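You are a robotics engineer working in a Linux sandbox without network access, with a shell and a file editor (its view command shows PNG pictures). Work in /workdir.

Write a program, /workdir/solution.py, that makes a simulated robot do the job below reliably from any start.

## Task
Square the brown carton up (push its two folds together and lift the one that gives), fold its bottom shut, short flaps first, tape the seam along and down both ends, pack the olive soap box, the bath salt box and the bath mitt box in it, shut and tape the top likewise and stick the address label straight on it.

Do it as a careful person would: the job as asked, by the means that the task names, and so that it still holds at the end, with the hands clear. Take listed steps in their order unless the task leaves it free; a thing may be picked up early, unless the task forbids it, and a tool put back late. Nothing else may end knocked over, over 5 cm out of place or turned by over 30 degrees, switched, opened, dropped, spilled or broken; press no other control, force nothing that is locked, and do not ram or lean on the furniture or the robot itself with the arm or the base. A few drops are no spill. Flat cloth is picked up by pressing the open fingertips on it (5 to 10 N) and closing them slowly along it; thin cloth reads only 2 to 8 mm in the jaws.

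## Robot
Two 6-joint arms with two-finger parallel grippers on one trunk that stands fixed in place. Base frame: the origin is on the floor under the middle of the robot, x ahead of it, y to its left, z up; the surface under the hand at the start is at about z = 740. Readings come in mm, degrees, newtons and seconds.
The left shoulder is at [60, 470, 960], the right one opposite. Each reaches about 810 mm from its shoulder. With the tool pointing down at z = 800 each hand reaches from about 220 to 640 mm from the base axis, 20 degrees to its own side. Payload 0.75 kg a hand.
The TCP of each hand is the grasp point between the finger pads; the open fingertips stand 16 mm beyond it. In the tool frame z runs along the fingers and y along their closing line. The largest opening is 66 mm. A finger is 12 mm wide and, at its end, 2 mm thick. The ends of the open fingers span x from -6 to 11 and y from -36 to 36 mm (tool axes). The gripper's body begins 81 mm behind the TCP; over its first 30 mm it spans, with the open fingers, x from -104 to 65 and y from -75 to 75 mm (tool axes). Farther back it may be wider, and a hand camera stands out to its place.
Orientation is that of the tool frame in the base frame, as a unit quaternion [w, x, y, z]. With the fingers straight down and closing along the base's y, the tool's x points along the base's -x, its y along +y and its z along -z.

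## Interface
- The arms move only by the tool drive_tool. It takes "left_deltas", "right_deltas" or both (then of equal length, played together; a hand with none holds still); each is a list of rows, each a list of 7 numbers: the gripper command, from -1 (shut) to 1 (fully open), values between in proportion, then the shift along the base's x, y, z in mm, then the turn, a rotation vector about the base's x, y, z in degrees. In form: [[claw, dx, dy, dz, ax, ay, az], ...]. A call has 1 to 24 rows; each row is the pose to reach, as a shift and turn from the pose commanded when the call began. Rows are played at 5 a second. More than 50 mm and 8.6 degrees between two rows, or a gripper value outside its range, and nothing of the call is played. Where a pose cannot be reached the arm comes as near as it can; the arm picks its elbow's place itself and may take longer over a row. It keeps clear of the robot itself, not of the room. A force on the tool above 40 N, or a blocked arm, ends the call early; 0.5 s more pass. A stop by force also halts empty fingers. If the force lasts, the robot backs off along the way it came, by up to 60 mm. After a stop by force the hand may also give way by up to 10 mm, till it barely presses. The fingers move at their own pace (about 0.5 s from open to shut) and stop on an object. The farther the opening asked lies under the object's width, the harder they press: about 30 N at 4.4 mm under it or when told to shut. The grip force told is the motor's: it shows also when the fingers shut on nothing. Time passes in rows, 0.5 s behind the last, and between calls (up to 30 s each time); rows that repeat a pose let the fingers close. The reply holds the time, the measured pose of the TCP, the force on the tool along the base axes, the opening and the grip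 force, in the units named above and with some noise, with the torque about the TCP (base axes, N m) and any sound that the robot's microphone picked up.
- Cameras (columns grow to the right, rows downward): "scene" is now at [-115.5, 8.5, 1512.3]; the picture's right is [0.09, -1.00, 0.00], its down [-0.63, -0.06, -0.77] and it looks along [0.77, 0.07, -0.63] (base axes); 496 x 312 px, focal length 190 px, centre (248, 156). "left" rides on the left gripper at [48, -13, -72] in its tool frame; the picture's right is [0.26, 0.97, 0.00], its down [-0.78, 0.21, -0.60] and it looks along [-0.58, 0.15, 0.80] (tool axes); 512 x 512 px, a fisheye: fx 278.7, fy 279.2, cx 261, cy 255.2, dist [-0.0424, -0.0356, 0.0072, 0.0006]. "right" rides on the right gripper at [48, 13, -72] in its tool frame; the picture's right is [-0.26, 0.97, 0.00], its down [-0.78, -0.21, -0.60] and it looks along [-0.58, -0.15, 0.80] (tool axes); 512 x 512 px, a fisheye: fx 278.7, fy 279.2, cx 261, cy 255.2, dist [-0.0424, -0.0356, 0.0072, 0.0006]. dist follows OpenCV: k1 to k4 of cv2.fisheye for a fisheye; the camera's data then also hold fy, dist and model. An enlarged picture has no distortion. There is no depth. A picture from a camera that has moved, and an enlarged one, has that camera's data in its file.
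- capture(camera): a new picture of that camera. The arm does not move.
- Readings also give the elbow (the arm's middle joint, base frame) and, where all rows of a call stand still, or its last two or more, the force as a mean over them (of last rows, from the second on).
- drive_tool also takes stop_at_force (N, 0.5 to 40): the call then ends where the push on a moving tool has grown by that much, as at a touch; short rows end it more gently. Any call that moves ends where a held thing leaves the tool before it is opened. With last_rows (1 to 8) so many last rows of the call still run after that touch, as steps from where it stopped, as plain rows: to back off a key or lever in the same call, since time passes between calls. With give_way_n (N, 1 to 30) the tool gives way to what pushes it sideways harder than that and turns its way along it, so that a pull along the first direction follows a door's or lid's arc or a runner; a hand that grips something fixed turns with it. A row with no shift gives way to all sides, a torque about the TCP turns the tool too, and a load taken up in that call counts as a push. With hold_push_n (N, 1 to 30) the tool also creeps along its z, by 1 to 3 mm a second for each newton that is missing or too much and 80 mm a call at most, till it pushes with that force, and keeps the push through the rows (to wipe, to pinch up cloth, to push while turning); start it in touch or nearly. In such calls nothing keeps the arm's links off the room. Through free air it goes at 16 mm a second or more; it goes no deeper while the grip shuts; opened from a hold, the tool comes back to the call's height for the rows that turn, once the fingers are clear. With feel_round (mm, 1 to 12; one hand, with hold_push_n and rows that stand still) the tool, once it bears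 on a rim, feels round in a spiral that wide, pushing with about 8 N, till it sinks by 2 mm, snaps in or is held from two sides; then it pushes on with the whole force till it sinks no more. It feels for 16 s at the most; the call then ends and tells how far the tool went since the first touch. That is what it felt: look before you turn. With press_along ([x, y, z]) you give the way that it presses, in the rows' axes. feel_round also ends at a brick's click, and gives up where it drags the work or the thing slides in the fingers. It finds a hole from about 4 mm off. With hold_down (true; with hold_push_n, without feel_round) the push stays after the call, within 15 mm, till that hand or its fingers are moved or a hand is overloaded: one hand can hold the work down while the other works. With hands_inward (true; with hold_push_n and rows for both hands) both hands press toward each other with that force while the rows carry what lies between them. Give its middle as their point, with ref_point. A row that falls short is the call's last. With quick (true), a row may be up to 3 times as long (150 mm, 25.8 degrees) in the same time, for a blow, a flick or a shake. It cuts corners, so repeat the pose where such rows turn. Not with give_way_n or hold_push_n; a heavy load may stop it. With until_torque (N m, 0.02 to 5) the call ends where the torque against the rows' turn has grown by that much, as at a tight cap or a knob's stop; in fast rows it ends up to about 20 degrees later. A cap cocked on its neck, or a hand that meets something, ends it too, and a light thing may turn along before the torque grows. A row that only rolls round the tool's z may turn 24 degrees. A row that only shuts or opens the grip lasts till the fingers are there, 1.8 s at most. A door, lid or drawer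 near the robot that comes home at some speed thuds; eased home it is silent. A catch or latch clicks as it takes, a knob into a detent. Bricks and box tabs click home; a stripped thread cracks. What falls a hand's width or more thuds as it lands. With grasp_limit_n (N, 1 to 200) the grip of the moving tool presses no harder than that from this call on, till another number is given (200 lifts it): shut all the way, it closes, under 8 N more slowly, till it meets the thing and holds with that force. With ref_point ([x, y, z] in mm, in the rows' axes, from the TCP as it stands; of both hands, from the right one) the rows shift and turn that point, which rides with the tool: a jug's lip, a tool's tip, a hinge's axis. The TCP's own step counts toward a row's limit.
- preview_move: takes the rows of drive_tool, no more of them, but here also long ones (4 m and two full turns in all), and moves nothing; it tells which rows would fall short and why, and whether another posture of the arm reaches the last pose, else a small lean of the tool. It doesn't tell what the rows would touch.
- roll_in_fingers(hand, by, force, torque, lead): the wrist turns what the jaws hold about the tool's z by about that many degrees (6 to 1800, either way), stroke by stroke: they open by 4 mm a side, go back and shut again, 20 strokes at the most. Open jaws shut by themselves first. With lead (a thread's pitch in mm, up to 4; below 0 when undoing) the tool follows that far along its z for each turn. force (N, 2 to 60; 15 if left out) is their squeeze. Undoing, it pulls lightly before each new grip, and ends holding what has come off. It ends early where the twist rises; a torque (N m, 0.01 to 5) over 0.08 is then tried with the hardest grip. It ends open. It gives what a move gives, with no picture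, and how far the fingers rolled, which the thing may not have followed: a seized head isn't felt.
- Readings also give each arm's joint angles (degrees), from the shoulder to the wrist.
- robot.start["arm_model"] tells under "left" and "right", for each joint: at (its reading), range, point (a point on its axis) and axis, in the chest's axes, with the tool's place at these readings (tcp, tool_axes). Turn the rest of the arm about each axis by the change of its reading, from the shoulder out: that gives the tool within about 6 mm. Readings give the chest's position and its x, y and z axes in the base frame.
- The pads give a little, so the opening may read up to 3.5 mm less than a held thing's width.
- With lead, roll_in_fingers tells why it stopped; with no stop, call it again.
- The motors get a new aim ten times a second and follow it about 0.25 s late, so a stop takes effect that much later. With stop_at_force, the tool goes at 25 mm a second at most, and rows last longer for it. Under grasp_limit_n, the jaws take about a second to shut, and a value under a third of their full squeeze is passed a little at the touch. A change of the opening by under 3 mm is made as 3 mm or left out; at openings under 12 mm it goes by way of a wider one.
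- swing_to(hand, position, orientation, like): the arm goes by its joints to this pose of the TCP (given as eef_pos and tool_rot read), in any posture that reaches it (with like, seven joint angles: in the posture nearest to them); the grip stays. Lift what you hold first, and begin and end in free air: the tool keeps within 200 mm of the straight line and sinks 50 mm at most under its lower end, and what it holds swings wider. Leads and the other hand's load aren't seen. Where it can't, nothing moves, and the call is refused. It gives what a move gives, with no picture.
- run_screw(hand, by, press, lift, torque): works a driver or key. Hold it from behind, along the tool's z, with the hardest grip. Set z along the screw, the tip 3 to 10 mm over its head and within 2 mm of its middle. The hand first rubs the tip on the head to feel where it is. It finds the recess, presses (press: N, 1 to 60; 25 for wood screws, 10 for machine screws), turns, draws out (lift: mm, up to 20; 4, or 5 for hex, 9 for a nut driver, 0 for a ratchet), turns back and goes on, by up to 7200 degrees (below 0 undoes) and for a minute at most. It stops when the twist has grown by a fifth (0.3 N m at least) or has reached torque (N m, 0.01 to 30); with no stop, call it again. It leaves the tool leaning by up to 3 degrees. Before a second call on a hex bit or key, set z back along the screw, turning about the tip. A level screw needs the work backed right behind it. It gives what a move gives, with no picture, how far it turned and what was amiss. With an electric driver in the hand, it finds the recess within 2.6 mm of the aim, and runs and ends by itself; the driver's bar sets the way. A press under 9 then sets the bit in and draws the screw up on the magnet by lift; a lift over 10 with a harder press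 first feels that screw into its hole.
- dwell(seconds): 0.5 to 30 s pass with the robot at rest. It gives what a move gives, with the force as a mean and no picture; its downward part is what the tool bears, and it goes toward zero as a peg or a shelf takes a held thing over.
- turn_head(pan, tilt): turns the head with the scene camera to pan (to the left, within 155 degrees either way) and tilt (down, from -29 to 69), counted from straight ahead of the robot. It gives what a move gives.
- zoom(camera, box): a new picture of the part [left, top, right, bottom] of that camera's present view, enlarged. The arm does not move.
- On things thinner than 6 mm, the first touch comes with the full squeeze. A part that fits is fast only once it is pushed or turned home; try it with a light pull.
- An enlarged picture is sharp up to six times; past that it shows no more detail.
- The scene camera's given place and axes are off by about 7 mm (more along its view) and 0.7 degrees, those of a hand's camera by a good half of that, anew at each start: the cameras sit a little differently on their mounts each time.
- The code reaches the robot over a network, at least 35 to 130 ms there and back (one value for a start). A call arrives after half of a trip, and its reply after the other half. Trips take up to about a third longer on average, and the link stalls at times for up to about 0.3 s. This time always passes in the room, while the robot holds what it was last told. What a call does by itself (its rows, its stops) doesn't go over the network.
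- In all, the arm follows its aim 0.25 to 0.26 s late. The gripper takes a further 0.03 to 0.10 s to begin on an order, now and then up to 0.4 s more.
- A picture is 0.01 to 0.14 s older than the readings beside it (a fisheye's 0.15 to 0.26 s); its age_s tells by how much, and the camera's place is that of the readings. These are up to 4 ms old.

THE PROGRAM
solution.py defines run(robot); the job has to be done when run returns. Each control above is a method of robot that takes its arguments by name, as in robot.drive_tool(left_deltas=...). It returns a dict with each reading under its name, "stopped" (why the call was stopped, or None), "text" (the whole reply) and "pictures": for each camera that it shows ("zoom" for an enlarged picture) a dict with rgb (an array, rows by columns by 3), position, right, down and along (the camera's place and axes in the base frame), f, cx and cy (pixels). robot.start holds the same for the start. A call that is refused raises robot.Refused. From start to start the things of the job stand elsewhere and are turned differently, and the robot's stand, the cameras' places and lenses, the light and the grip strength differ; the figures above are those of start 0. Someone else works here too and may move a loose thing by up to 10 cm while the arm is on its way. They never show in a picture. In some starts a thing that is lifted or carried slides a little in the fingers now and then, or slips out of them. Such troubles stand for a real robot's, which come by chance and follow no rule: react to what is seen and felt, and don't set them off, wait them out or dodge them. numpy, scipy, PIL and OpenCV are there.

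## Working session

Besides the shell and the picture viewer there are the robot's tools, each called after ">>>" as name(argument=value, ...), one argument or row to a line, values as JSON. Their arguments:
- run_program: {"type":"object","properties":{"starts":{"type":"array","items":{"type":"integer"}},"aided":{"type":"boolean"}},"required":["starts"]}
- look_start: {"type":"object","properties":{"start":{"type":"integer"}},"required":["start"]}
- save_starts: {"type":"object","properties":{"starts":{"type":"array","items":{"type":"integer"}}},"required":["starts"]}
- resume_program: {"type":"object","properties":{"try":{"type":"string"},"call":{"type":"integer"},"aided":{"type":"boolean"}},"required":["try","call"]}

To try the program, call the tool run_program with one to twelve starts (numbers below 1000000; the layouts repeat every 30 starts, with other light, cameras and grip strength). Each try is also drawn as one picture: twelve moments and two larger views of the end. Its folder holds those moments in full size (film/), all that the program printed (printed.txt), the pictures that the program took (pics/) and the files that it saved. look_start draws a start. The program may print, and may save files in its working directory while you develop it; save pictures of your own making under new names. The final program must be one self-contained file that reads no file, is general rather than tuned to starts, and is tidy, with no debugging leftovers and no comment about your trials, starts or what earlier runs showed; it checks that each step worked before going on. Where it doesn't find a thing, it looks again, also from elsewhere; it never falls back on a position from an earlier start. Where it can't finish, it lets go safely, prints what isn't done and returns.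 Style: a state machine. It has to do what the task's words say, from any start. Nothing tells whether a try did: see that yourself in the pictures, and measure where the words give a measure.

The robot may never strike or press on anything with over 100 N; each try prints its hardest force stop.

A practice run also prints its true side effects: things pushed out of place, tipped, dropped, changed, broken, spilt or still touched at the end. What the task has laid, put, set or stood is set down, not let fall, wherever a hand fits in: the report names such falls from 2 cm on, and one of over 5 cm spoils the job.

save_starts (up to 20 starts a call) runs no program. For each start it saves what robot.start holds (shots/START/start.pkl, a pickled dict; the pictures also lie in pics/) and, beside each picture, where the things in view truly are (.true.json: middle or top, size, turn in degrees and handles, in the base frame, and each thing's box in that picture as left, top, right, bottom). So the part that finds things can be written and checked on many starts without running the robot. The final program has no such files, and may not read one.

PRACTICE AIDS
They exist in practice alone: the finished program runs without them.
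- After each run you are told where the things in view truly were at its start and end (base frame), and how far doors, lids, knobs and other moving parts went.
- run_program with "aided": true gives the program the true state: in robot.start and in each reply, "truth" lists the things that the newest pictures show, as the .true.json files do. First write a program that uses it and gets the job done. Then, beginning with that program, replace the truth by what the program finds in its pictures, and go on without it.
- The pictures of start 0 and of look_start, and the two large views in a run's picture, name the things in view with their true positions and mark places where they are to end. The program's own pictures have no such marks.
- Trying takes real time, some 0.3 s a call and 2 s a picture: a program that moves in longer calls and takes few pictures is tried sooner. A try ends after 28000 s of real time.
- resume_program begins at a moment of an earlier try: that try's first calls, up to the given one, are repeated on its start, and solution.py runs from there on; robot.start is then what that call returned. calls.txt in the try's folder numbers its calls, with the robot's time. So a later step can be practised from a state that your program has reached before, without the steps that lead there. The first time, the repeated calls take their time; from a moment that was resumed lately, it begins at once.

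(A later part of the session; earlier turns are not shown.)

```bash
cd /workdir && mkdir -p tools v && cat > tools/summ.py <<'E'
import json,pickle
for s in range(30):
    T={}
    for c in ['scene','right','left']:
        for t in json.load(open(f'shots/{s}/pics/000_{c}.true.json'))['things']: T[t['name']]=t
    st=pickle.load(open(f'shots/{s}/start.pkl','rb'))
    print('==',s,st['left_eef_pos'],st['right_eef_pos'],st['chest position'],st['head pan, tilt'], st['pictures']['scene']['f'], st['pictures']['left']['f'])
    for n,t in T.items():
        if 'flap' in n: continue
        print('   ',n,t.get('centre',t.get('top')),t.get('size'),t.get('yaw'),t.get('handles',''),t.get('pivot',''),t.get('now',''))
E
python3 tools/summ.py | head -400
```

```text
== 0 [385.7, 453.3, 1080.2] [284.8, 43.2, 958.0] [0.1, 0.1, 959.9] [5.3, 39.2] 189.7 278.7
    brown carton [391.0, 262.0, 742.0] [200.0, 96.0, 4.0] -69.0   
    olive soap box [541.0, 544.0, 776.0] [85.0, 36.0, 56.0] 111.0   
    brown carton inside [352.0, 247.0, 813.0] [188.0, 128.0] -69.0   
    bath salt box [454.0, 553.0, 781.0] [70.0, 42.0, 66.0] 111.0   
    bath mitt box [394.0, 492.0, 779.0] [100.0, 30.0, 62.0] 111.0   
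    address label [409.0, -316.0, 815.0] [60.0, 90.0, 0.0] -117.0   
    brown carton back wall [441.0, 131.0, 751.0] None None  [476.0, 38.0, 749.0] 178.0
    red tape gun [424.0, -161.0, 769.0] [307.0, 125.0, 58.0] 1.0 [[330.0, -180.0, 769.0]]  
    brown carton left wall [380.0, 290.0, 748.0] None None  [405.0, 224.0, 749.0] 2.0
    gift board [461.0, 534.0, 744.0] [180.0, 220.0, 8.0] 111.0   
== 1 [237.2, 782.3, 1037.6] [287.7, -19.4, 1037.4] [-0.1, 0.1, 960.1] [4.7, 54.9] 190.5 278.7
    brown carton [513.0, 124.0, 742.0] [200.0, 96.0, 4.0] -95.0   
    olive soap box [603.0, 348.0, 776.0] [85.0, 36.0, 56.0] 19.0   
    brown carton inside [472.0, 128.0, 813.0] [188.0, 128.0] -95.0   
    bath salt box [616.0, 435.0, 781.0] [70.0, 42.0, 66.0] 19.0   
    bath mitt box [558.0, 497.0, 779.0] [100.0, 30.0, 62.0] 19.0   
    address label [478.0, -431.0, 815.0] [60.0, 90.0, 0.0] -99.0   
    brown carton back wall [500.0, -15.0, 751.0] None None  [491.0, -115.0, 749.0] 178.0
    brown carton left wall [516.0, 154.0, 748.0] None None  [510.0, 84.0, 749.0] 2.0
    red tape gun [531.0, -242.0, 769.0] [307.0, 125.0, 58.0] -1.0 [[437.0, -257.0, 769.0]]  
== 2 [343.5, 301.8, 986.1] [348.7, -46.0, 957.5] [-0.1, 0.3, 960.1] [-12.1, 43.4] 207.0 278.7
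    olive soap box [475.0, 310.0, 776.0] [85.0, 36.0, 56.0] 98.0   
    brown carton inside [437.0, 89.0, 813.0] [188.0, 128.0] -108.0   
    bath salt box [393.0, 339.0, 781.0] [70.0, 42.0, 66.0] 98.0   
    bath mitt box [320.0, 294.0, 779.0] [100.0, 30.0, 62.0] 98.0   
    address label [467.0, -453.0, 815.0] [60.0, 90.0, 0.0] -77.0   
    brown carton back wall [435.0, -57.0, 751.0] None None  [405.0, -152.0, 749.0] 178.0
    gift board [395.0, 320.0, 744.0] [180.0, 220.0, 8.0] 98.0   
    brown carton left wall [487.0, 105.0, 748.0] None None  [466.0, 38.0, 749.0] 2.0
    red tape gun [479.0, -286.0, 769.0] [307.0, 125.0, 58.0] -3.0 [[385.0, -299.0, 769.0]]  
    carton leaflet [779.0, -36.0, 873.0] [420.0, 193.0, 265.0] -96.0   
== 3 [350.2, 228.9, 1072.5] [336.8, -102.9, 993.3] [-0.2, -0.2, 960.0] [0.7, 58.1] 243.4 278.7
    olive soap box [395.0, 375.0, 776.0] [85.0, 36.0, 56.0] -132.0   
    brown carton inside [439.0, 23.0, 813.0] [188.0, 128.0] -89.0   
    bath salt box [426.0, 293.0, 781.0] [70.0, 42.0, 66.0] -132.0   
    bath mitt box [507.0, 267.0, 779.0] [100.0, 30.0, 62.0] -132.0   
    address label [475.0, -552.0, 815.0] [60.0, 90.0, 0.0] -69.0   
    brown carton back wall [484.0, -116.0, 751.0] None None  [487.0, -216.0, 749.0] 178.0
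    brown carton left wall [480.0, 54.0, 748.0] None None  [482.0, -16.0, 749.0] 2.0
    red tape gun [432.0, -338.0, 769.0] [307.0, 125.0, 58.0] -8.0 [[337.0, -342.0, 769.0]]  
    gift board [439.0, 308.0, 744.0] [180.0, 220.0, 8.0] -132.0   
== 4 [310.0, 353.1, 1048.2] [351.1, -18.6, 958.9] [0.1, 0.2, 960.1] [10.6, 58.5] 189.8 278.7
    brown carton [388.0, 116.0, 742.0] [200.0, 96.0, 4.0] -79.0   
    olive soap box [460.0, 409.0, 776.0] [85.0, 36.0, 56.0] -14.0   
    brown carton inside [347.0, 108.0, 813.0] [188.0, 128.0] -79.0   
    bath salt box [518.0, 475.0, 781.0] [70.0, 42.0, 66.0] -14.0   
    bath mitt box [503.0, 559.0, 779.0] [100.0, 30.0, 62.0] -14.0   
    address label [424.0, -371.0, 815.0] [60.0, 90.0, 0.0] -83.0   
    brown carton back wall [416.0, -21.0, 751.0] None None  [435.0, -119.0, 749.0] 178.0
    brown carton left wall [382.0, 146.0, 748.0] None None  [396.0, 77.0, 749.0] 2.0
    red tape gun [483.0, -173.0, 769.0] [307.0, 125.0, 58.0] 3.0 [[391.0, -196.0, 769.0]]  
    gift board [498.0, 480.0, 744.0] [180.0, 220.0, 8.0] -14.0   
== 5 [408.5, 416.0, 1089.0] [350.6, -33.5, 958.3] [0.0, 0.1, 959.8] [4.1, 47.0] 220.1 278.7
    brown carton [410.0, 78.0, 742.0] [200.0, 96.0, 4.0] -97.0   
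    olive soap box [419.0, 434.0, 776.0] [85.0, 36.0, 56.0] 142.0   
    brown carton inside [368.0, 83.0, 813.0] [188.0, 128.0] -97.0   
    bath salt box [339.0, 397.0, 781.0] [70.0, 42.0, 66.0] 142.0   
    bath mitt box [319.0, 314.0, 779.0] [100.0, 30.0, 62.0] 142.0   
    address label [405.0, -412.0, 815.0] [60.0, 90.0, 0.0] -83.0   
    brown carton back wall [394.0, -61.0, 751.0] None None  [382.0, -161.0, 749.0] 178.0
    brown carton left wall [413.0, 108.0, 748.0] None None  [405.0, 38.0, 749.0] 2.0
    red tape gun [424.0, -241.0, 769.0] [307.0, 125.0, 58.0] 3.0 [[331.0, -263.0, 769.0]]  
    carton leaflet [638.0, 124.0, 873.0] [420.0, 193.0, 265.0] -90.0   
== 6 [351.2, 334.8, 1002.9] [351.5, -21.2, 958.0] [-0.0, 0.0, 959.9] [3.2, 55.5] 217.0 278.7
    brown carton [372.0, 64.0, 742.0] [200.0, 96.0, 4.0] -96.0   
    olive soap box [434.0, 440.0, 776.0] [85.0, 36.0, 56.0] -156.0   
    brown carton inside [330.0, 68.0, 813.0] [188.0, 128.0] -96.0   
    bath salt box [430.0, 353.0, 781.0] [70.0, 42.0, 66.0] -156.0   
    bath mitt box [494.0, 296.0, 779.0] [100.0, 30.0, 62.0] -156.0   
    address label [432.0, -455.0, 815.0] [60.0, 90.0, 0.0] -90.0   
    brown carton back wall [358.0, -75.0, 751.0] None None  [349.0, -174.0, 749.0] 178.0
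    brown carton left wall [375.0, 94.0, 748.0] None None  [368.0, 25.0, 749.0] 2.0
    gift board [448.0, 361.0, 744.0] [180.0, 220.0, 8.0] -156.0   
    red tape gun [420.0, -310.0, 769.0] [307.0, 125.0, 58.0] 0.0 [[326.0, -327.0, 769.0]]  
== 7 [381.4, 457.9, 1085.1] [286.3, 29.0, 958.7] [-0.0, -0.3, 960.1] [2.4, 51.0] 227.1 278.7
    brown carton [480.0, 144.0, 742.0] [200.0, 96.0, 4.0] -90.0   
    olive soap box [377.0, 542.0, 776.0] [85.0, 36.0, 56.0] -126.0   
    brown carton inside [438.0, 144.0, 813.0] [188.0, 128.0] -90.0   
    bath salt box [416.0, 464.0, 781.0] [70.0, 42.0, 66.0] -126.0   
    bath mitt box [499.0, 446.0, 779.0] [100.0, 30.0, 62.0] -126.0   
    address label [435.0, -373.0, 815.0] [60.0, 90.0, 0.0] -91.0   
    brown carton back wall [479.0, 4.0, 751.0] None None  [479.0, -96.0, 749.0] 178.0
    brown carton left wall [480.0, 174.0, 748.0] None None  [480.0, 104.0, 749.0] 2.0
    gift board [428.0, 480.0, 744.0] [180.0, 220.0, 8.0] -126.0   
    red tape gun [497.0, -172.0, 769.0] [307.0, 125.0, 58.0] -4.0 [[403.0, -183.0, 769.0]]  
== 8 [324.0, 140.7, 1014.6] [329.9, -125.0, 992.3] [-0.1, -0.0, 960.0] [-6.3, 42.4] 216.2 278.7
    olive soap box [567.0, 255.0, 776.0] [85.0, 36.0, 56.0] 110.0   
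    brown carton inside [475.0, -2.0, 813.0] [188.0, 128.0] -108.0   
    bath salt box [480.0, 266.0, 781.0] [70.0, 42.0, 66.0] 110.0   
    bath mitt box [419.0, 206.0, 779.0] [100.0, 30.0, 62.0] 110.0   
    address label [525.0, -557.0, 815.0] [60.0, 90.0, 0.0] -70.0   
    brown carton back wall [472.0, -148.0, 751.0] None None  [441.0, -243.0, 749.0] 178.0
    gift board [487.0, 247.0, 744.0] [180.0, 220.0, 8.0] 110.0   
    brown carton left wall [524.0, 14.0, 748.0] None None  [502.0, -53.0, 749.0] 2.0
    red tape gun [489.0, -354.0, 769.0] [307.0, 125.0, 58.0] -11.0 [[394.0, -353.0, 769.0]]  
== 9 [270.1, 103.5, 1073.8] [316.2, -156.5, 1045.1] [-0.1, 0.0, 960.0] [-9.4, 49.8] 186.2 278.7
    olive soap box [493.0, 191.0, 776.0] [85.0, 36.0, 56.0] -11.0   
    brown carton inside [414.0, -46.0, 813.0] [188.0, 128.0] -72.0   
    bath salt box [547.0, 260.0, 781.0] [70.0, 42.0, 66.0] -11.0   
    bath mitt box [527.0, 344.0, 779.0] [100.0, 30.0, 62.0] -11.0   
    address label [462.0, -558.0, 815.0] [60.0, 90.0, 0.0] -67.0   
    brown carton back wall [497.0, -166.0, 751.0] None None  [527.0, -262.0, 749.0] 178.0
    brown carton left wall [445.0, -4.0, 748.0] None None  [466.0, -71.0, 749.0] 2.0
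    red tape gun [433.0, -336.0, 769.0] [307.0, 125.0, 58.0] -14.0 [[339.0, -330.0, 769.0]]  
== 10 [316.6, 493.8, 1068.8] [351.6, 10.2, 956.8] [-0.1, -0.2, 960.0] [-0.4, 58.1] 193.5 278.7
    brown carton [433.0, 193.0, 742.0] [200.0, 96.0, 4.0] -76.0   
    olive soap box [400.0, 567.0, 776.0] [85.0, 36.0, 56.0] -103.0   
    brown carton inside [392.0, 183.0, 813.0] [188.0, 128.0] -76.0   
    bath salt box [467.0, 511.0, 781.0] [70.0, 42.0, 66.0] -103.0   
    bath mitt box [551.0, 527.0, 779.0] [100.0, 30.0, 62.0] -103.0   
    address label [432.0, -325.0, 815.0] [60.0, 90.0, 0.0] -81.0   
    brown carton back wall [467.0, 57.0, 751.0] None None  [490.0, -40.0, 749.0] 178.0
    red tape gun [425.0, -163.0, 769.0] [307.0, 125.0, 58.0] -2.0 [[331.0, -177.0, 769.0]]  
    brown carton left wall [426.0, 222.0, 748.0] None None  [443.0, 154.0, 749.0] 2.0
    gift board [471.0, 530.0, 744.0] [180.0, 220.0, 8.0] -103.0   
== 11 [369.2, 194.8, 1016.9] [342.1, -85.6, 1026.1] [-0.0, -0.0, 960.0] [-0.7, 39.1] 204.7 278.7
    olive soap box [508.0, 366.0, 776.0] [85.0, 36.0, 56.0] 179.0   
    brown carton inside [420.0, 48.0, 813.0] [188.0, 128.0] -91.0   
    bath salt box [466.0, 289.0, 781.0] [70.0, 42.0, 66.0] 179.0   
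    bath mitt box [499.0, 210.0, 779.0] [100.0, 30.0, 62.0] 179.0   
    address label [454.0, -458.0, 815.0] [60.0, 90.0, 0.0] -83.0   
    brown carton back wall [459.0, -93.0, 751.0] None None  [456.0, -193.0, 749.0] 178.0
    brown carton left wall [463.0, 77.0, 748.0] None None  [461.0, 7.0, 749.0] 2.0
    gift board [486.0, 288.0, 744.0] [180.0, 220.0, 8.0] 179.0   
    red tape gun [432.0, -284.0, 769.0] [307.0, 125.0, 58.0] 5.0 [[340.0, -310.0, 769.0]]  
    carton leaflet [702.0, 66.0, 873.0] [420.0, 193.0, 265.0] -92.0   
== 12 [350.6, 227.0, 1065.4] [343.3, -76.9, 991.7] [0.0, -0.2, 960.0] [-18.2, 61.7] 207.3 278.7
    brown carton [385.0, 28.0, 742.0] [200.0, 96.0, 4.0] -84.0   
    olive soap box [571.0, 327.0, 776.0] [85.0, 36.0, 56.0] 115.0   
    brown carton inside [343.0, 24.0, 813.0] [188.0, 128.0] -84.0   
    bath salt box [484.0, 330.0, 781.0] [70.0, 42.0, 66.0] 115.0   
    bath mitt box [428.0, 266.0, 779.0] [100.0, 30.0, 62.0] 115.0   
    address label [405.0, -483.0, 815.0] [60.0, 90.0, 0.0] -67.0   
    brown carton back wall [400.0, -111.0, 751.0] None None  [411.0, -210.0, 749.0] 178.0
    brown carton left wall [382.0, 58.0, 748.0] None None  [389.0, -11.0, 749.0] 2.0
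    red tape gun [446.0, -283.0, 769.0] [307.0, 125.0, 58.0] -7.0 [[351.0, -288.0, 769.0]]  
    gift board [492.0, 312.0, 744.0] [180.0, 220.0, 8.0] 115.0   
== 13 [382.4, 328.9, 1016.0] [348.7, -39.9, 957.6] [-0.0, 0.0, 960.1] [5.5, 62.0] 199.7 278.7
    brown carton [436.0, 119.0, 742.0] [200.0, 96.0, 4.0] -77.0   
    olive soap box [477.0, 324.0, 776.0] [85.0, 36.0, 56.0] -14.0   
    brown carton inside [395.0, 110.0, 813.0] [188.0, 128.0] -77.0   
    bath salt box [535.0, 390.0, 781.0] [70.0, 42.0, 66.0] -14.0   
    bath mitt box [521.0, 474.0, 779.0] [100.0, 30.0, 62.0] -14.0   
    address label [424.0, -429.0, 815.0] [60.0, 90.0, 0.0] -87.0   
    brown carton back wall [468.0, -17.0, 751.0] None None  [491.0, -114.0, 749.0] 178.0
    red tape gun [443.0, -224.0, 769.0] [307.0, 125.0, 58.0] 3.0 [[351.0, -246.0, 769.0]]  
    brown carton left wall [429.0, 149.0, 748.0] None None  [445.0, 80.0, 749.0] 2.0
    gift board [516.0, 395.0, 744.0] [180.0, 220.0, 8.0] -14.0   
== 14 [363.1, 267.5, 996.0] [287.4, -21.4, 1036.6] [0.0, -0.1, 959.9] [-9.8, 55.5] 231.6 278.7
    brown carton [399.0, 88.0, 742.0] [200.0, 96.0, 4.0] -86.0   
    olive soap box [389.0, 418.0, 776.0] [85.0, 36.0, 56.0] -180.0   
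    brown carton inside [357.0, 85.0, 813.0] [188.0, 128.0] -86.0   
    bath salt box [349.0, 340.0, 781.0] [70.0, 42.0, 66.0] -180.0   
    bath mitt box [384.0, 262.0, 779.0] [100.0, 30.0, 62.0] -180.0   
    address label [406.0, -430.0, 815.0] [60.0, 90.0, 0.0] -78.0   
    gift board [369.0, 340.0, 744.0] [180.0, 220.0, 8.0] -180.0   
    brown carton left wall [397.0, 118.0, 748.0] None None  [402.0, 48.0, 749.0] 2.0
    brown carton back wall [409.0, -51.0, 751.0] None None  [416.0, -151.0, 749.0] 178.0
    red tape gun [426.0, -241.0, 769.0] [307.0, 125.0, 58.0] 10.0 [[337.0, -275.0, 769.0]]  
== 15 [351.6, 225.9, 1072.1] [282.9, -56.6, 1074.0] [-0.1, -0.0, 960.1] [-5.7, 48.2] 247.6 278.7
    olive soap box [317.0, 273.0, 776.0] [85.0, 36.0, 56.0] -29.0   
    brown carton inside [356.0, 69.0, 813.0] [188.0, 128.0] -119.0   
    bath salt box [390.0, 322.0, 781.0] [70.0, 42.0, 66.0] -29.0   
    bath mitt box [398.0, 407.0, 779.0] [100.0, 30.0, 62.0] -29.0   
    address label [373.0, -499.0, 815.0] [60.0, 90.0, 0.0] -74.0   
    brown carton back wall [324.0, -74.0, 751.0] None None  [275.0, -161.0, 749.0] 178.0
    gift board [373.0, 331.0, 744.0] [180.0, 220.0, 8.0] -29.0   
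    brown carton left wall [408.0, 74.0, 748.0] None None  [373.0, 13.0, 749.0] 2.0
    red tape gun [432.0, -284.0, 769.0] [307.0, 125.0, 58.0] -8.0 [[337.0, -289.0, 769.0]]  
== 16 [373.0, 187.0, 997.3] [338.4, -97.3, 1010.1] [0.1, -0.0, 959.8] [-1.5, 61.8] 224.4 278.7
    brown carton [400.0, 15.0, 742.0] [200.0, 96.0, 4.0] -64.0   
    olive soap box [431.0, 401.0, 776.0] [85.0, 36.0, 56.0] -169.0   
    brown carton inside [362.0, -4.0, 813.0] [188.0, 128.0] -64.0   
    bath salt box [407.0, 317.0, 781.0] [70.0, 42.0, 66.0] -169.0   
    bath mitt box [457.0, 247.0, 779.0] [100.0, 30.0, 62.0] -169.0   
    address label [439.0, -510.0, 815.0] [60.0, 90.0, 0.0] -118.0   
    brown carton left wall [387.0, 42.0, 748.0] None None  [418.0, -21.0, 749.0] 2.0
    brown carton back wall [462.0, -111.0, 751.0] None None  [507.0, -200.0, 749.0] 178.0
    gift board [427.0, 320.0, 744.0] [180.0, 220.0, 8.0] -169.0   
    red tape gun [441.0, -326.0, 769.0] [307.0, 125.0, 58.0] -11.0 [[346.0, -325.0, 769.0]]  
== 17 [458.2, 351.8, 1002.1] [341.5, -85.5, 992.9] [0.0, 0.0, 960.1] [11.7, 50.8] 184.9 278.7
    brown carton [486.0, 79.0, 742.0] [200.0, 96.0, 4.0] -92.0   
    olive soap box [650.0, 329.0, 776.0] [85.0, 36.0, 56.0] 40.0   
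    brown carton inside [444.0, 80.0, 813.0] [188.0, 128.0] -92.0   
    bath salt box [630.0, 415.0, 781.0] [70.0, 42.0, 66.0] 40.0   
    bath mitt box [553.0, 452.0, 779.0] [100.0, 30.0, 62.0] 40.0   
    address label [466.0, -434.0, 815.0] [60.0, 90.0, 0.0] -78.0   
    brown carton back wall [481.0, -61.0, 751.0] None None  [478.0, -161.0, 749.0] 178.0
    gift board [615.0, 402.0, 744.0] [180.0, 220.0, 8.0] 40.0   
    red tape gun [496.0, -234.0, 769.0] [307.0, 125.0, 58.0] -4.0 [[401.0, -245.0, 769.0]]  
    brown carton left wall [487.0, 109.0, 748.0] None None  [484.0, 39.0, 749.0] 2.0
== 18 [406.8, 360.0, 1073.8] [350.0, -44.8, 987.7] [0.0, 0.2, 959.9] [10.0, 58.9] 199.3 278.7
    brown carton [450.0, 112.0, 742.0] [200.0, 96.0, 4.0] -83.0   
    olive soap box [532.0, 284.0, 776.0] [85.0, 36.0, 56.0] 5.0   
    brown carton inside [409.0, 107.0, 813.0] [188.0, 128.0] -83.0   
    bath salt box [566.0, 365.0, 781.0] [70.0, 42.0, 66.0] 5.0   
    bath mitt box [525.0, 440.0, 779.0] [100.0, 30.0, 62.0] 5.0   
    address label [424.0, -397.0, 815.0] [60.0, 90.0, 0.0] -62.0   
    brown carton back wall [468.0, -27.0, 751.0] None None  [480.0, -126.0, 749.0] 178.0
    red tape gun [464.0, -197.0, 769.0] [307.0, 125.0, 58.0] -2.0 [[370.0, -212.0, 769.0]]  
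    brown carton left wall [446.0, 142.0, 748.0] None None  [455.0, 72.0, 749.0] 2.0
    gift board [546.0, 363.0, 744.0] [180.0, 220.0, 8.0] 5.0   
== 19 [346.8, 359.9, 1082.5] [285.9, 34.4, 957.1] [-0.1, -0.1, 960.0] [3.8, 53.1] 243.1 278.7
    olive soap box [508.0, 499.0, 776.0] [85.0, 36.0, 56.0] 121.0   
    brown carton inside [392.0, 190.0, 813.0] [188.0, 128.0] -85.0   
    bath salt box [420.0, 493.0, 781.0] [70.0, 42.0, 66.0] 121.0   
    bath mitt box [371.0, 423.0, 779.0] [100.0, 30.0, 62.0] 121.0   
    address label [473.0, -387.0, 815.0] [60.0, 90.0, 0.0] -96.0   
    brown carton back wall [446.0, 54.0, 751.0] None None  [454.0, -45.0, 749.0] 178.0
    brown carton left wall [431.0, 224.0, 748.0] None None  [437.0, 154.0, 749.0] 2.0
    gift board [430.0, 476.0, 744.0] [180.0, 220.0, 8.0] 121.0   
    red tape gun [464.0, -230.0, 769.0] [307.0, 125.0, 58.0] 2.0 [[371.0, -251.0, 769.0]]  
== 20 [339.4, 243.9, 1082.6] [349.3, -46.5, 1005.6] [-0.1, 0.1, 960.0] [1.9, 54.3] 206.7 278.7
    brown carton [404.0, 80.0, 742.0] [200.0, 96.0, 4.0] -71.0   
    olive soap box [467.0, 272.0, 776.0] [85.0, 36.0, 56.0] -14.0   
    brown carton inside [364.0, 66.0, 814.0] [188.0, 128.0] -71.0   
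    bath salt box [525.0, 338.0, 781.0] [70.0, 42.0, 66.0] -14.0   
    bath mitt box [510.0, 422.0, 779.0] [100.0, 30.0, 62.0] -14.0   
    address label [429.0, -452.0, 815.0] [60.0, 90.0, 0.0] -120.0   
    brown carton back wall [450.0, -53.0, 751.0] None None  [483.0, -147.0, 749.0] 178.0
    brown carton left wall [394.0, 108.0, 748.0] None None  [417.0, 42.0, 749.0] 2.0
    red tape gun [465.0, -269.0, 769.0] [307.0, 125.0, 58.0] 1.0 [[371.0, -288.0, 769.0]]  
    gift board [505.0, 343.0, 744.0] [180.0, 220.0, 8.0] -14.0   
== 21 [312.0, 403.9, 1039.2] [286.6, 27.4, 957.2] [0.0, 0.2, 960.0] [9.9, 62.9] 214.0 278.7
    olive soap box [364.0, 586.0, 776.0] [85.0, 36.0, 56.0] -113.0   
    brown carton inside [396.0, 256.0, 813.0] [188.0, 128.0] -128.0   
    bath salt box [421.0, 519.0, 781.0] [70.0, 42.0, 66.0] -113.0   
    bath mitt box [506.0, 521.0, 779.0] [100.0, 30.0, 62.0] -113.0   
    address label [383.0, -322.0, 815.0] [60.0, 90.0, 0.0] -90.0   
    brown carton back wall [344.0, 120.0, 751.0] None None  [283.0, 41.0, 749.0] 178.0
    red tape gun [447.0, -149.0, 769.0] [307.0, 125.0, 58.0] -4.0 [[353.0, -160.0, 769.0]]  
    gift board [428.0, 537.0, 744.0] [180.0, 220.0, 8.0] -113.0   
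    brown carton left wall [447.0, 255.0, 748.0] None None  [405.0, 199.0, 749.0] 2.0
    label feeder [421.0, -321.0, 777.0] [120.0, 118.0, 75.0] -90.0   
== 22 [372.1, 406.7, 1034.8] [286.5, 24.8, 957.1] [-0.1, -0.0, 960.1] [-4.2, 52.2] 230.2 278.7
    brown carton [403.0, 146.0, 742.0] [200.0, 96.0, 4.0] -94.0   
    olive soap box [463.0, 521.0, 776.0] [85.0, 36.0, 56.0] -180.0   
    brown carton inside [361.0, 149.0, 813.0] [188.0, 128.0] -94.0   
    bath salt box [423.0, 443.0, 781.0] [70.0, 42.0, 66.0] -180.0   
    bath mitt box [458.0, 365.0, 779.0] [100.0, 30.0, 62.0] -180.0   
    address label [365.0, -369.0, 815.0] [60.0, 90.0, 0.0] -95.0   
    brown carton back wall [393.0, 7.0, 751.0] None None  [386.0, -93.0, 749.0] 178.0
    brown carton left wall [405.0, 176.0, 748.0] None None  [400.0, 106.0, 749.0] 2.0
    gift board [443.0, 443.0, 744.0] [180.0, 220.0, 8.0] -180.0   
    red tape gun [445.0, -190.0, 769.0] [307.0, 125.0, 58.0] 8.0 [[355.0, -221.0, 769.0]]  
== 23 [374.9, 267.3, 1019.9] [347.2, -55.2, 957.7] [-0.1, -0.1, 959.9] [-11.8, 45.3] 224.9 278.7
    brown carton [453.0, 92.0, 742.0] [200.0, 96.0, 4.0] -92.0   
    olive soap box [582.0, 370.0, 776.0] [85.0, 36.0, 56.0] 118.0   
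    brown carton inside [411.0, 94.0, 813.0] [188.0, 128.0] -92.0   
    bath salt box [494.0, 369.0, 781.0] [70.0, 42.0, 66.0] 118.0   
    bath mitt box [442.0, 301.0, 779.0] [100.0, 30.0, 62.0] 118.0   
    address label [428.0, -436.0, 815.0] [60.0, 90.0, 0.0] -76.0   
    brown carton back wall [449.0, -48.0, 751.0] None None  [446.0, -148.0, 749.0] 178.0
    red tape gun [429.0, -237.0, 769.0] [307.0, 125.0, 58.0] 4.0 [[337.0, -260.0, 769.0]]  
    brown carton left wall [454.0, 122.0, 748.0] None None  [452.0, 52.0, 749.0] 2.0
    gift board [503.0, 351.0, 744.0] [180.0, 220.0, 8.0] 118.0   
    label feeder [465.0, -426.0, 777.0] [120.0, 118.0, 75.0] -76.0   
== 24 [323.6, 404.0, 991.4] [351.4, -18.9, 979.2] [-0.0, 0.0, 960.1] [1.1, 40.6] 208.3 278.7
    olive soap box [650.0, 460.0, 776.0] [85.0, 36.0, 56.0] 102.0   
    brown carton inside [473.0, 196.0, 813.0] [188.0, 128.0] -135.0   
    bath salt box [565.0, 483.0, 781.0] [70.0, 42.0, 66.0] 102.0   
    bath mitt box [496.0, 433.0, 779.0] [100.0, 30.0, 62.0] 102.0   
    address label [517.0, -326.0, 815.0] [60.0, 90.0, 0.0] -109.0   
    brown carton back wall [405.0, 67.0, 751.0] None None  [334.0, -4.0, 749.0] 178.0
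    red tape gun [494.0, -141.0, 769.0] [307.0, 125.0, 58.0] 7.0 [[403.0, -169.0, 769.0]]  
    gift board [569.0, 463.0, 744.0] [180.0, 220.0, 8.0] 102.0   
    brown carton left wall [524.0, 188.0, 748.0] None None  [475.0, 138.0, 749.0] 2.0
== 25 [323.7, 142.1, 1051.1] [336.9, -104.5, 1015.3] [-0.0, 0.0, 959.9] [-0.2, 52.5] 225.1 278.7
    olive soap box [429.0, 219.0, 776.0] [85.0, 36.0, 56.0] -54.0   
    brown carton inside [424.0, -22.0, 813.0] [188.0, 128.0] -113.0   
    bath salt box [515.0, 233.0, 781.0] [70.0, 42.0, 66.0] -54.0   
    bath mitt box [558.0, 307.0, 779.0] [100.0, 30.0, 62.0] -54.0   
    address label [522.0, -546.0, 815.0] [60.0, 90.0, 0.0] -88.0   
    brown carton back wall [407.0, -167.0, 751.0] None None  [368.0, -259.0, 749.0] 178.0
    brown carton left wall [475.0, -11.0, 748.0] None None  [447.0, -75.0, 749.0] 2.0
    gift board [504.0, 249.0, 744.0] [180.0, 220.0, 8.0] -54.0   
    red tape gun [538.0, -379.0, 769.0] [307.0, 125.0, 58.0] -3.0 [[444.0, -392.0, 769.0]]  
== 26 [348.3, 231.2, 1075.5] [281.2, -64.3, 1082.2] [-0.0, -0.1, 960.0] [-3.1, 35.9] 203.4 278.7
    olive soap box [635.0, 429.0, 776.0] [85.0, 36.0, 56.0] 139.0   
    brown carton inside [441.0, 107.0, 813.0] [188.0, 128.0] -81.0   
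    bath salt box [554.0, 397.0, 781.0] [70.0, 42.0, 66.0] 139.0   
    bath mitt box [528.0, 315.0, 779.0] [100.0, 30.0, 62.0] 139.0   
    address label [474.0, -440.0, 815.0] [60.0, 90.0, 0.0] -84.0   
    brown carton left wall [478.0, 143.0, 748.0] None None  [489.0, 74.0, 749.0] 2.0
    brown carton back wall [504.0, -25.0, 751.0] None None  [520.0, -124.0, 749.0] 178.0
    gift board [569.0, 384.0, 744.0] [180.0, 220.0, 8.0] 139.0   
    red tape gun [527.0, -228.0, 769.0] [307.0, 125.0, 58.0] 0.0 [[434.0, -246.0, 769.0]]  
== 27 [371.2, 433.3, 1062.0] [285.3, 33.1, 957.0] [0.1, -0.0, 959.9] [-0.2, 39.3] 238.4 278.7
    brown carton [497.0, 167.0, 742.0] [200.0, 96.0, 4.0] -85.0   
    olive soap box [502.0, 553.0, 776.0] [85.0, 36.0, 56.0] 170.0   
    brown carton inside [455.0, 164.0, 813.0] [188.0, 128.0] -85.0   
    bath salt box [450.0, 483.0, 781.0] [70.0, 42.0, 66.0] 170.0   
    bath mitt box [471.0, 401.0, 779.0] [100.0, 30.0, 62.0] 170.0   
    address label [506.0, -309.0, 815.0] [60.0, 90.0, 0.0] -102.0   
    brown carton back wall [509.0, 28.0, 751.0] None None  [517.0, -72.0, 749.0] 178.0
    gift board [469.0, 480.0, 744.0] [180.0, 220.0, 8.0] 170.0   
    brown carton left wall [495.0, 197.0, 748.0] None None  [501.0, 128.0, 749.0] 2.0
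    red tape gun [512.0, -141.0, 769.0] [307.0, 125.0, 58.0] 10.0 [[423.0, -175.0, 769.0]]  
== 28 [331.4, 255.3, 1075.9] [351.1, -16.9, 957.1] [-0.2, 0.1, 960.0] [-4.7, 57.3] 211.1 278.7
    olive soap box [600.0, 378.0, 776.0] [85.0, 36.0, 56.0] 95.0   
    brown carton inside [422.0, 89.0, 813.0] [188.0, 128.0] -98.0   
    bath salt box [519.0, 412.0, 781.0] [70.0, 42.0, 66.0] 95.0   
    bath mitt box [444.0, 371.0, 779.0] [100.0, 30.0, 62.0] 95.0   
    address label [443.0, -411.0, 815.0] [60.0, 90.0, 0.0] -89.0   
    brown carton back wall [445.0, -55.0, 751.0] None None  [432.0, -154.0, 749.0] 178.0
    brown carton left wall [468.0, 114.0, 748.0] None None  [458.0, 44.0, 749.0] 2.0
    red tape gun [454.0, -230.0, 769.0] [307.0, 125.0, 58.0] 7.0 [[363.0, -259.0, 769.0]]  
    gift board [520.0, 392.0, 744.0] [180.0, 220.0, 8.0] 95.0   
== 29 [350.4, 365.8, 1044.4] [351.9, 0.4, 957.0] [0.1, 0.1, 959.9] [12.4, 56.1] 202.5 278.7
    brown carton [415.0, 122.0, 742.0] [200.0, 96.0, 4.0] -91.0   
    olive soap box [494.0, 328.0, 776.0] [85.0, 36.0, 56.0] 69.0   
    brown carton inside [373.0, 123.0, 813.0] [188.0, 128.0] -91.0   
    bath salt box [435.0, 394.0, 781.0] [70.0, 42.0, 66.0] 69.0   
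    bath mitt box [350.0, 389.0, 779.0] [100.0, 30.0, 62.0] 69.0   
    address label [449.0, -388.0, 815.0] [60.0, 90.0, 0.0] -80.0   
    brown carton back wall [412.0, -18.0, 751.0] None None  [410.0, -118.0, 749.0] 178.0
    brown carton left wall [416.0, 152.0, 748.0] None None  [414.0, 82.0, 749.0] 2.0
    red tape gun [427.0, -205.0, 769.0] [307.0, 125.0, 58.0] 12.0 [[339.0, -241.0, 769.0]]  
    gift board [428.0, 375.0, 744.0] [180.0, 220.0, 8.0] 69.0   
```

```bash
cd /workdir && python3 -c "
import cv2,numpy as np
ims=[cv2.imread(f'shots/{s}/pics/000_scene.png') for s in range(12)]
rows=[np.hstack(ims[i*3:i*3+3]) for i in range(4)]
cv2.imwrite('v/a.png',np.vstack(rows))
im=cv2.imread('shots/0/pics/000_right.png'); cv2.imwrite('v/b.png',cv2.resize(im,None,fx=2.5,fy=2.5,interpolation=cv2.INTER_CUBIC))
"
```

```text
(no output)
```

View /workdir/v/a.png

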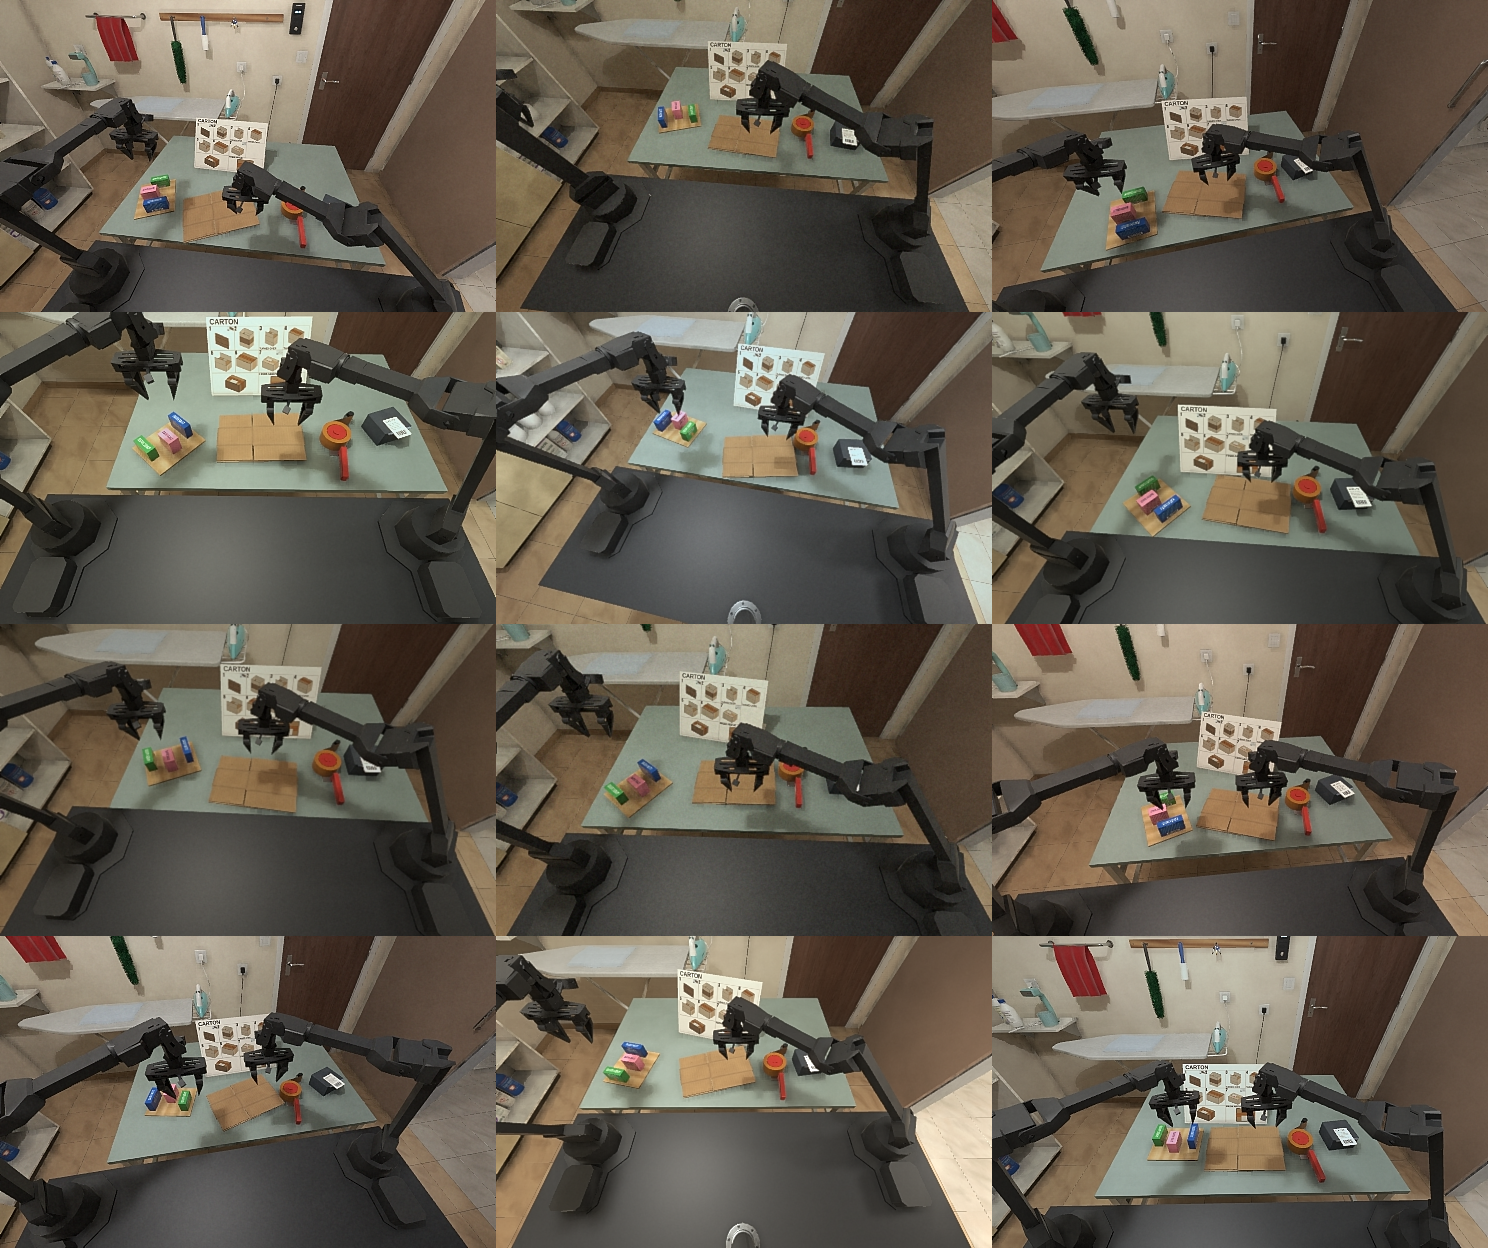

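```bash
cd /workdir && cat > solution.py <<'E'
import numpy as np, os, time
from scipy.spatial.transform import Rotation as Rot
def proj(p,X):
    d=np.array(X)-p['position']; z=d@p['along']
    return np.array([p['cx']+p['f']*(d@p['right'])/z,p['cy']+p['f']*(d@p['down'])/z])
def run(robot):
    print(os.getcwd(), os.listdir('.'))
    print([m for m in dir(robot) if not m.startswith('_')])
    print(robot.start.keys())
    r=robot.drive_tool(right_deltas=[[1,0,-30*i,10*i,0,0,0] for i in range(1,7)])
    print(r['text']); print(r.keys()); print(r['pictures'].keys())
    r=robot.swing_to(hand='right',position=[250,-650,1100],orientation=[0,0,1,0])
    print(r['text'])
    r=robot.swing_to(hand='left',position=[250,650,1100],orientation=[0,0,1,0])
    r=robot.capture(camera='scene'); p=r['pictures']['scene']
    print(r['text'])
    T={t['name']:t for t in r['truth']} if isinstance(r['truth'],list) else r['truth']
    print(T)
    def z(X,h):
        c=proj(p,X); q=robot.zoom(camera='scene',box=[int(c[0]-h),int(c[1]-h*0.7),int(c[0]+h),int(c[1]+h*0.7)])
        print(q['text'],{k:(v if k!='rgb' else v.shape) for k,v in q['pictures']['zoom'].items()})
    z([720,-50,880],60)
    z([720,50,930],30);z([720,-130,930],30);z([720,50,820],30);z([720,-130,820],30)
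    z([432,-338,769],50)
    z([475,-552,800],35)
    z([480,-60,745],65)
E
```

```text
(no output)
```

>>> run_program(
  starts=[3],
  aided=true,
)

```text
start 3: the program ran to its end; ended at 7 s after 12 calls; force stops 0; side effects: none; picture: runs/003_start3/film.png
truly, at the start (base frame, mm): olive soap box middle [395.0, 375.0, 776.0], turned -132.0 degrees; brown carton inside top [439.0, 23.0, 813.0], turned -89.0 degrees; bath salt box middle [426.0, 293.0, 781.0], turned -132.0 degrees; bath mitt box middle [507.0, 267.0, 779.0], turned -132.0 degrees; address label middle [475.0, -552.0, 815.0], turned -69.0 degrees; brown carton back bottom flap middle [400.0, -118.0, 751.0], turned to 0.0 degrees (shut 90.0, open 0.0); brown carton back wall middle [484.0, -116.0, 751.0], turned to 178.0 degrees (shut 90.0, open 0.0); brown carton front bottom flap middle [397.0, 22.0, 742.0], turned to 0.0 degrees (shut 90.0, open 0.0); brown carton left bottom flap middle [400.0, 52.0, 748.0], turned to 0.0 degrees (shut 90.0, open 0.0); brown carton left wall middle [480.0, 54.0, 748.0], turned to 2.0 degrees (shut 90.0, open 0.0); brown carton back top flap middle [568.0, -114.0, 751.0], turned to 0.0 degrees (shut 90.0, open 0.0); red tape gun middle [432.0, -338.0, 769.0], turned -8.0 degrees; gift board middle [439.0, 308.0, 744.0], turned -132.0 degrees; brown carton front top flap middle [565.0, 26.0, 742.0], turned to 0.0 degrees (shut 90.0, open 0.0); brown carton left top flap middle [560.0, 56.0, 748.0], turned to 0.0 degrees (shut 90.0, open 0.0)
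truly, at the end (base frame, mm): brown carton middle [481.0, 24.0, 742.0], turned -89.0 degrees; olive soap box middle [395.0, 375.0, 776.0], turned -132.0 degrees; brown carton inside top [439.0, 23.0, 813.0], turned -89.0 degrees; bath salt box middle [426.0, 293.0, 781.0], turned -132.0 degrees; bath mitt box middle [507.0, 267.0, 779.0], turned -132.0 degrees; address label middle [475.0, -552.0, 815.0], turned -69.0 degrees; label feeder middle [511.0, -538.0, 777.0], turned -69.0 degrees
truly, parts that move: brown carton back bottom flap turns from 90 (shut) to 0 (open) degrees: 0 at the start, 0 to 0 on the way, 0 at the end; brown carton back wall turns from 90 (shut) to 0 (open) degrees: 178 at the start, 178 to 178 on the way, 178 at the end; brown carton front bottom flap turns from 90 (shut) to 0 (open) degrees: 0 at the start, 0 to 0 on the way, 0 at the end; brown carton left bottom flap turns from 90 (shut) to 0 (open) degrees: 0 at the start, 0 to 0 on the way, 0 at the end; brown carton left wall turns from 90 (shut) to 0 (open) degrees: 2 at the start, 2 to 2 on the way, 2 at the end; brown carton back top flap turns from 90 (shut) to 0 (open) degrees: 0 at the start, 0 to 0 on the way, 0 at the end; brown carton front top flap turns from 90 (shut) to 0 (open) degrees: 0 at the start, 0 to 0 on the way, 0 at the end; brown carton left top flap turns from 90 (shut) to 0 (open) degrees: 0 at the start, 0 to 0 on the way, 0 at the end
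 own {'position': array([-1.3380e+02,  9.0000e-01,  1.4849e+03]), 'right': array([ 0.0119, -0.9999,  0.    ]), 'down': array([-0.8485, -0.0101, -0.5291]), 'along': array([ 0.5291,  0.0063, -0.8486]), 'f': 904.0, 'cx': 192.3, 'cy': 534.9, 'age_s': 0.027, 'rgb': (312, 496, 3)}
7.43 times; it has an f, cx and cy of its own {'position': array([-1.3380e+02,  9.0000e-01,  1.4849e+03]), 'right': array([ 0.0119, -0.9999,  0.    ]), 'down': array([-0.8485, -0.0101, -0.5291]), 'along': array([ 0.5291,  0.0063, -0.8486]), 'f': 1808.0, 'cx': 329.7, 'cy': 1002.9, 'age_s': 0.033, 'rgb': (312, 496, 3)}
7.43 times; it has an f, cx and cy of its own {'position': array([-1.3380e+02,  9.0000e-01,  1.4849e+03]), 'right': array([ 0.0118, -0.9999,  0.    ]), 'down': array([-0.8485, -0.0101, -0.5291]), 'along': array([ 0.5291,  0.0063, -0.8486]), 'f': 1808.0, 'cx': -26.9, 'cy': 1002.9, 'age_s': 0.05, 'rgb': (312, 496, 3)}
7.43 times; it has an f, cx and cy of its own {'position': array([-1.3380e+02,  9.0000e-01,  1.4849e+03]), 'right': array([ 0.0118, -0.9999,  0.    ]), 'down': array([-0.8485, -0.0101, -0.5291]), 'along': array([ 0.5291,  0.0063, -0.8486]), 'f': 1808.0, 'cx': 322.3, 'cy': 824.6, 'age_s': 0.033, 'rgb': (312, 496, 3)}
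7.43 times; it has an f, cx and cy of its own {'position': array([-1.3380e+02,  9.0000e-01,  1.4849e+03]), 'right': array([ 0.0118, -0.9999,  0.    ]), 'down': array([-0.8485, -0.01  , -0.5291]), 'along': array([ 0.5291,  0.0063, -0.8486]), 'f': 1808.0, 'cx': 2.9, 'cy': 824.6, 'age_s': 0.04, 'rgb': (312, 496, 3)}
4.46 times; it has an f, cx and cy of its own {'position': array([-1.3380e+02,  9.0000e-01,  1.4849e+03]), 'right': array([ 0.0118, -0.9999,  0.    ]), 'down': array([-0.8485, -0.01  , -0.5291]), 'along': array([ 0.5291,  0.0063, -0.8486]), 'f': 1084.8, 'cx': -162.1, 'cy': 276.3, 'age_s': 0.033, 'rgb': (312, 496, 3)}
6.37 times; it has an f, cx and cy of its own {'position': array([-1.3380e+02,  9.0000e-01,  1.4849e+03]), 'right': array([ 0.0118, -0.9999,  0.    ]), 'down': array([-0.8485, -0.01  , -0.5291]), 'along': array([ 0.5291,  0.0063, -0.8486]), 'f': 1549.7, 'cx': -713.5, 'cy': 413.9, 'age_s': 0.05, 'rgb': (312, 496, 3)}
3.43 times; it has an f, cx and cy of its own {'position': array([-1.3380e+02,  9.0000e-01,  1.4849e+03]), 'right': array([ 0.0118, -0.9999,  0.    ]), 'down': array([-0.8485, -0.01  , -0.5291]), 'along': array([ 0.5291,  0.0063, -0.8486]), 'f': 834.5, 'cx': 189.7, 'cy': 270.9, 'age_s': 0.033, 'rgb': (312, 496, 3)}
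```

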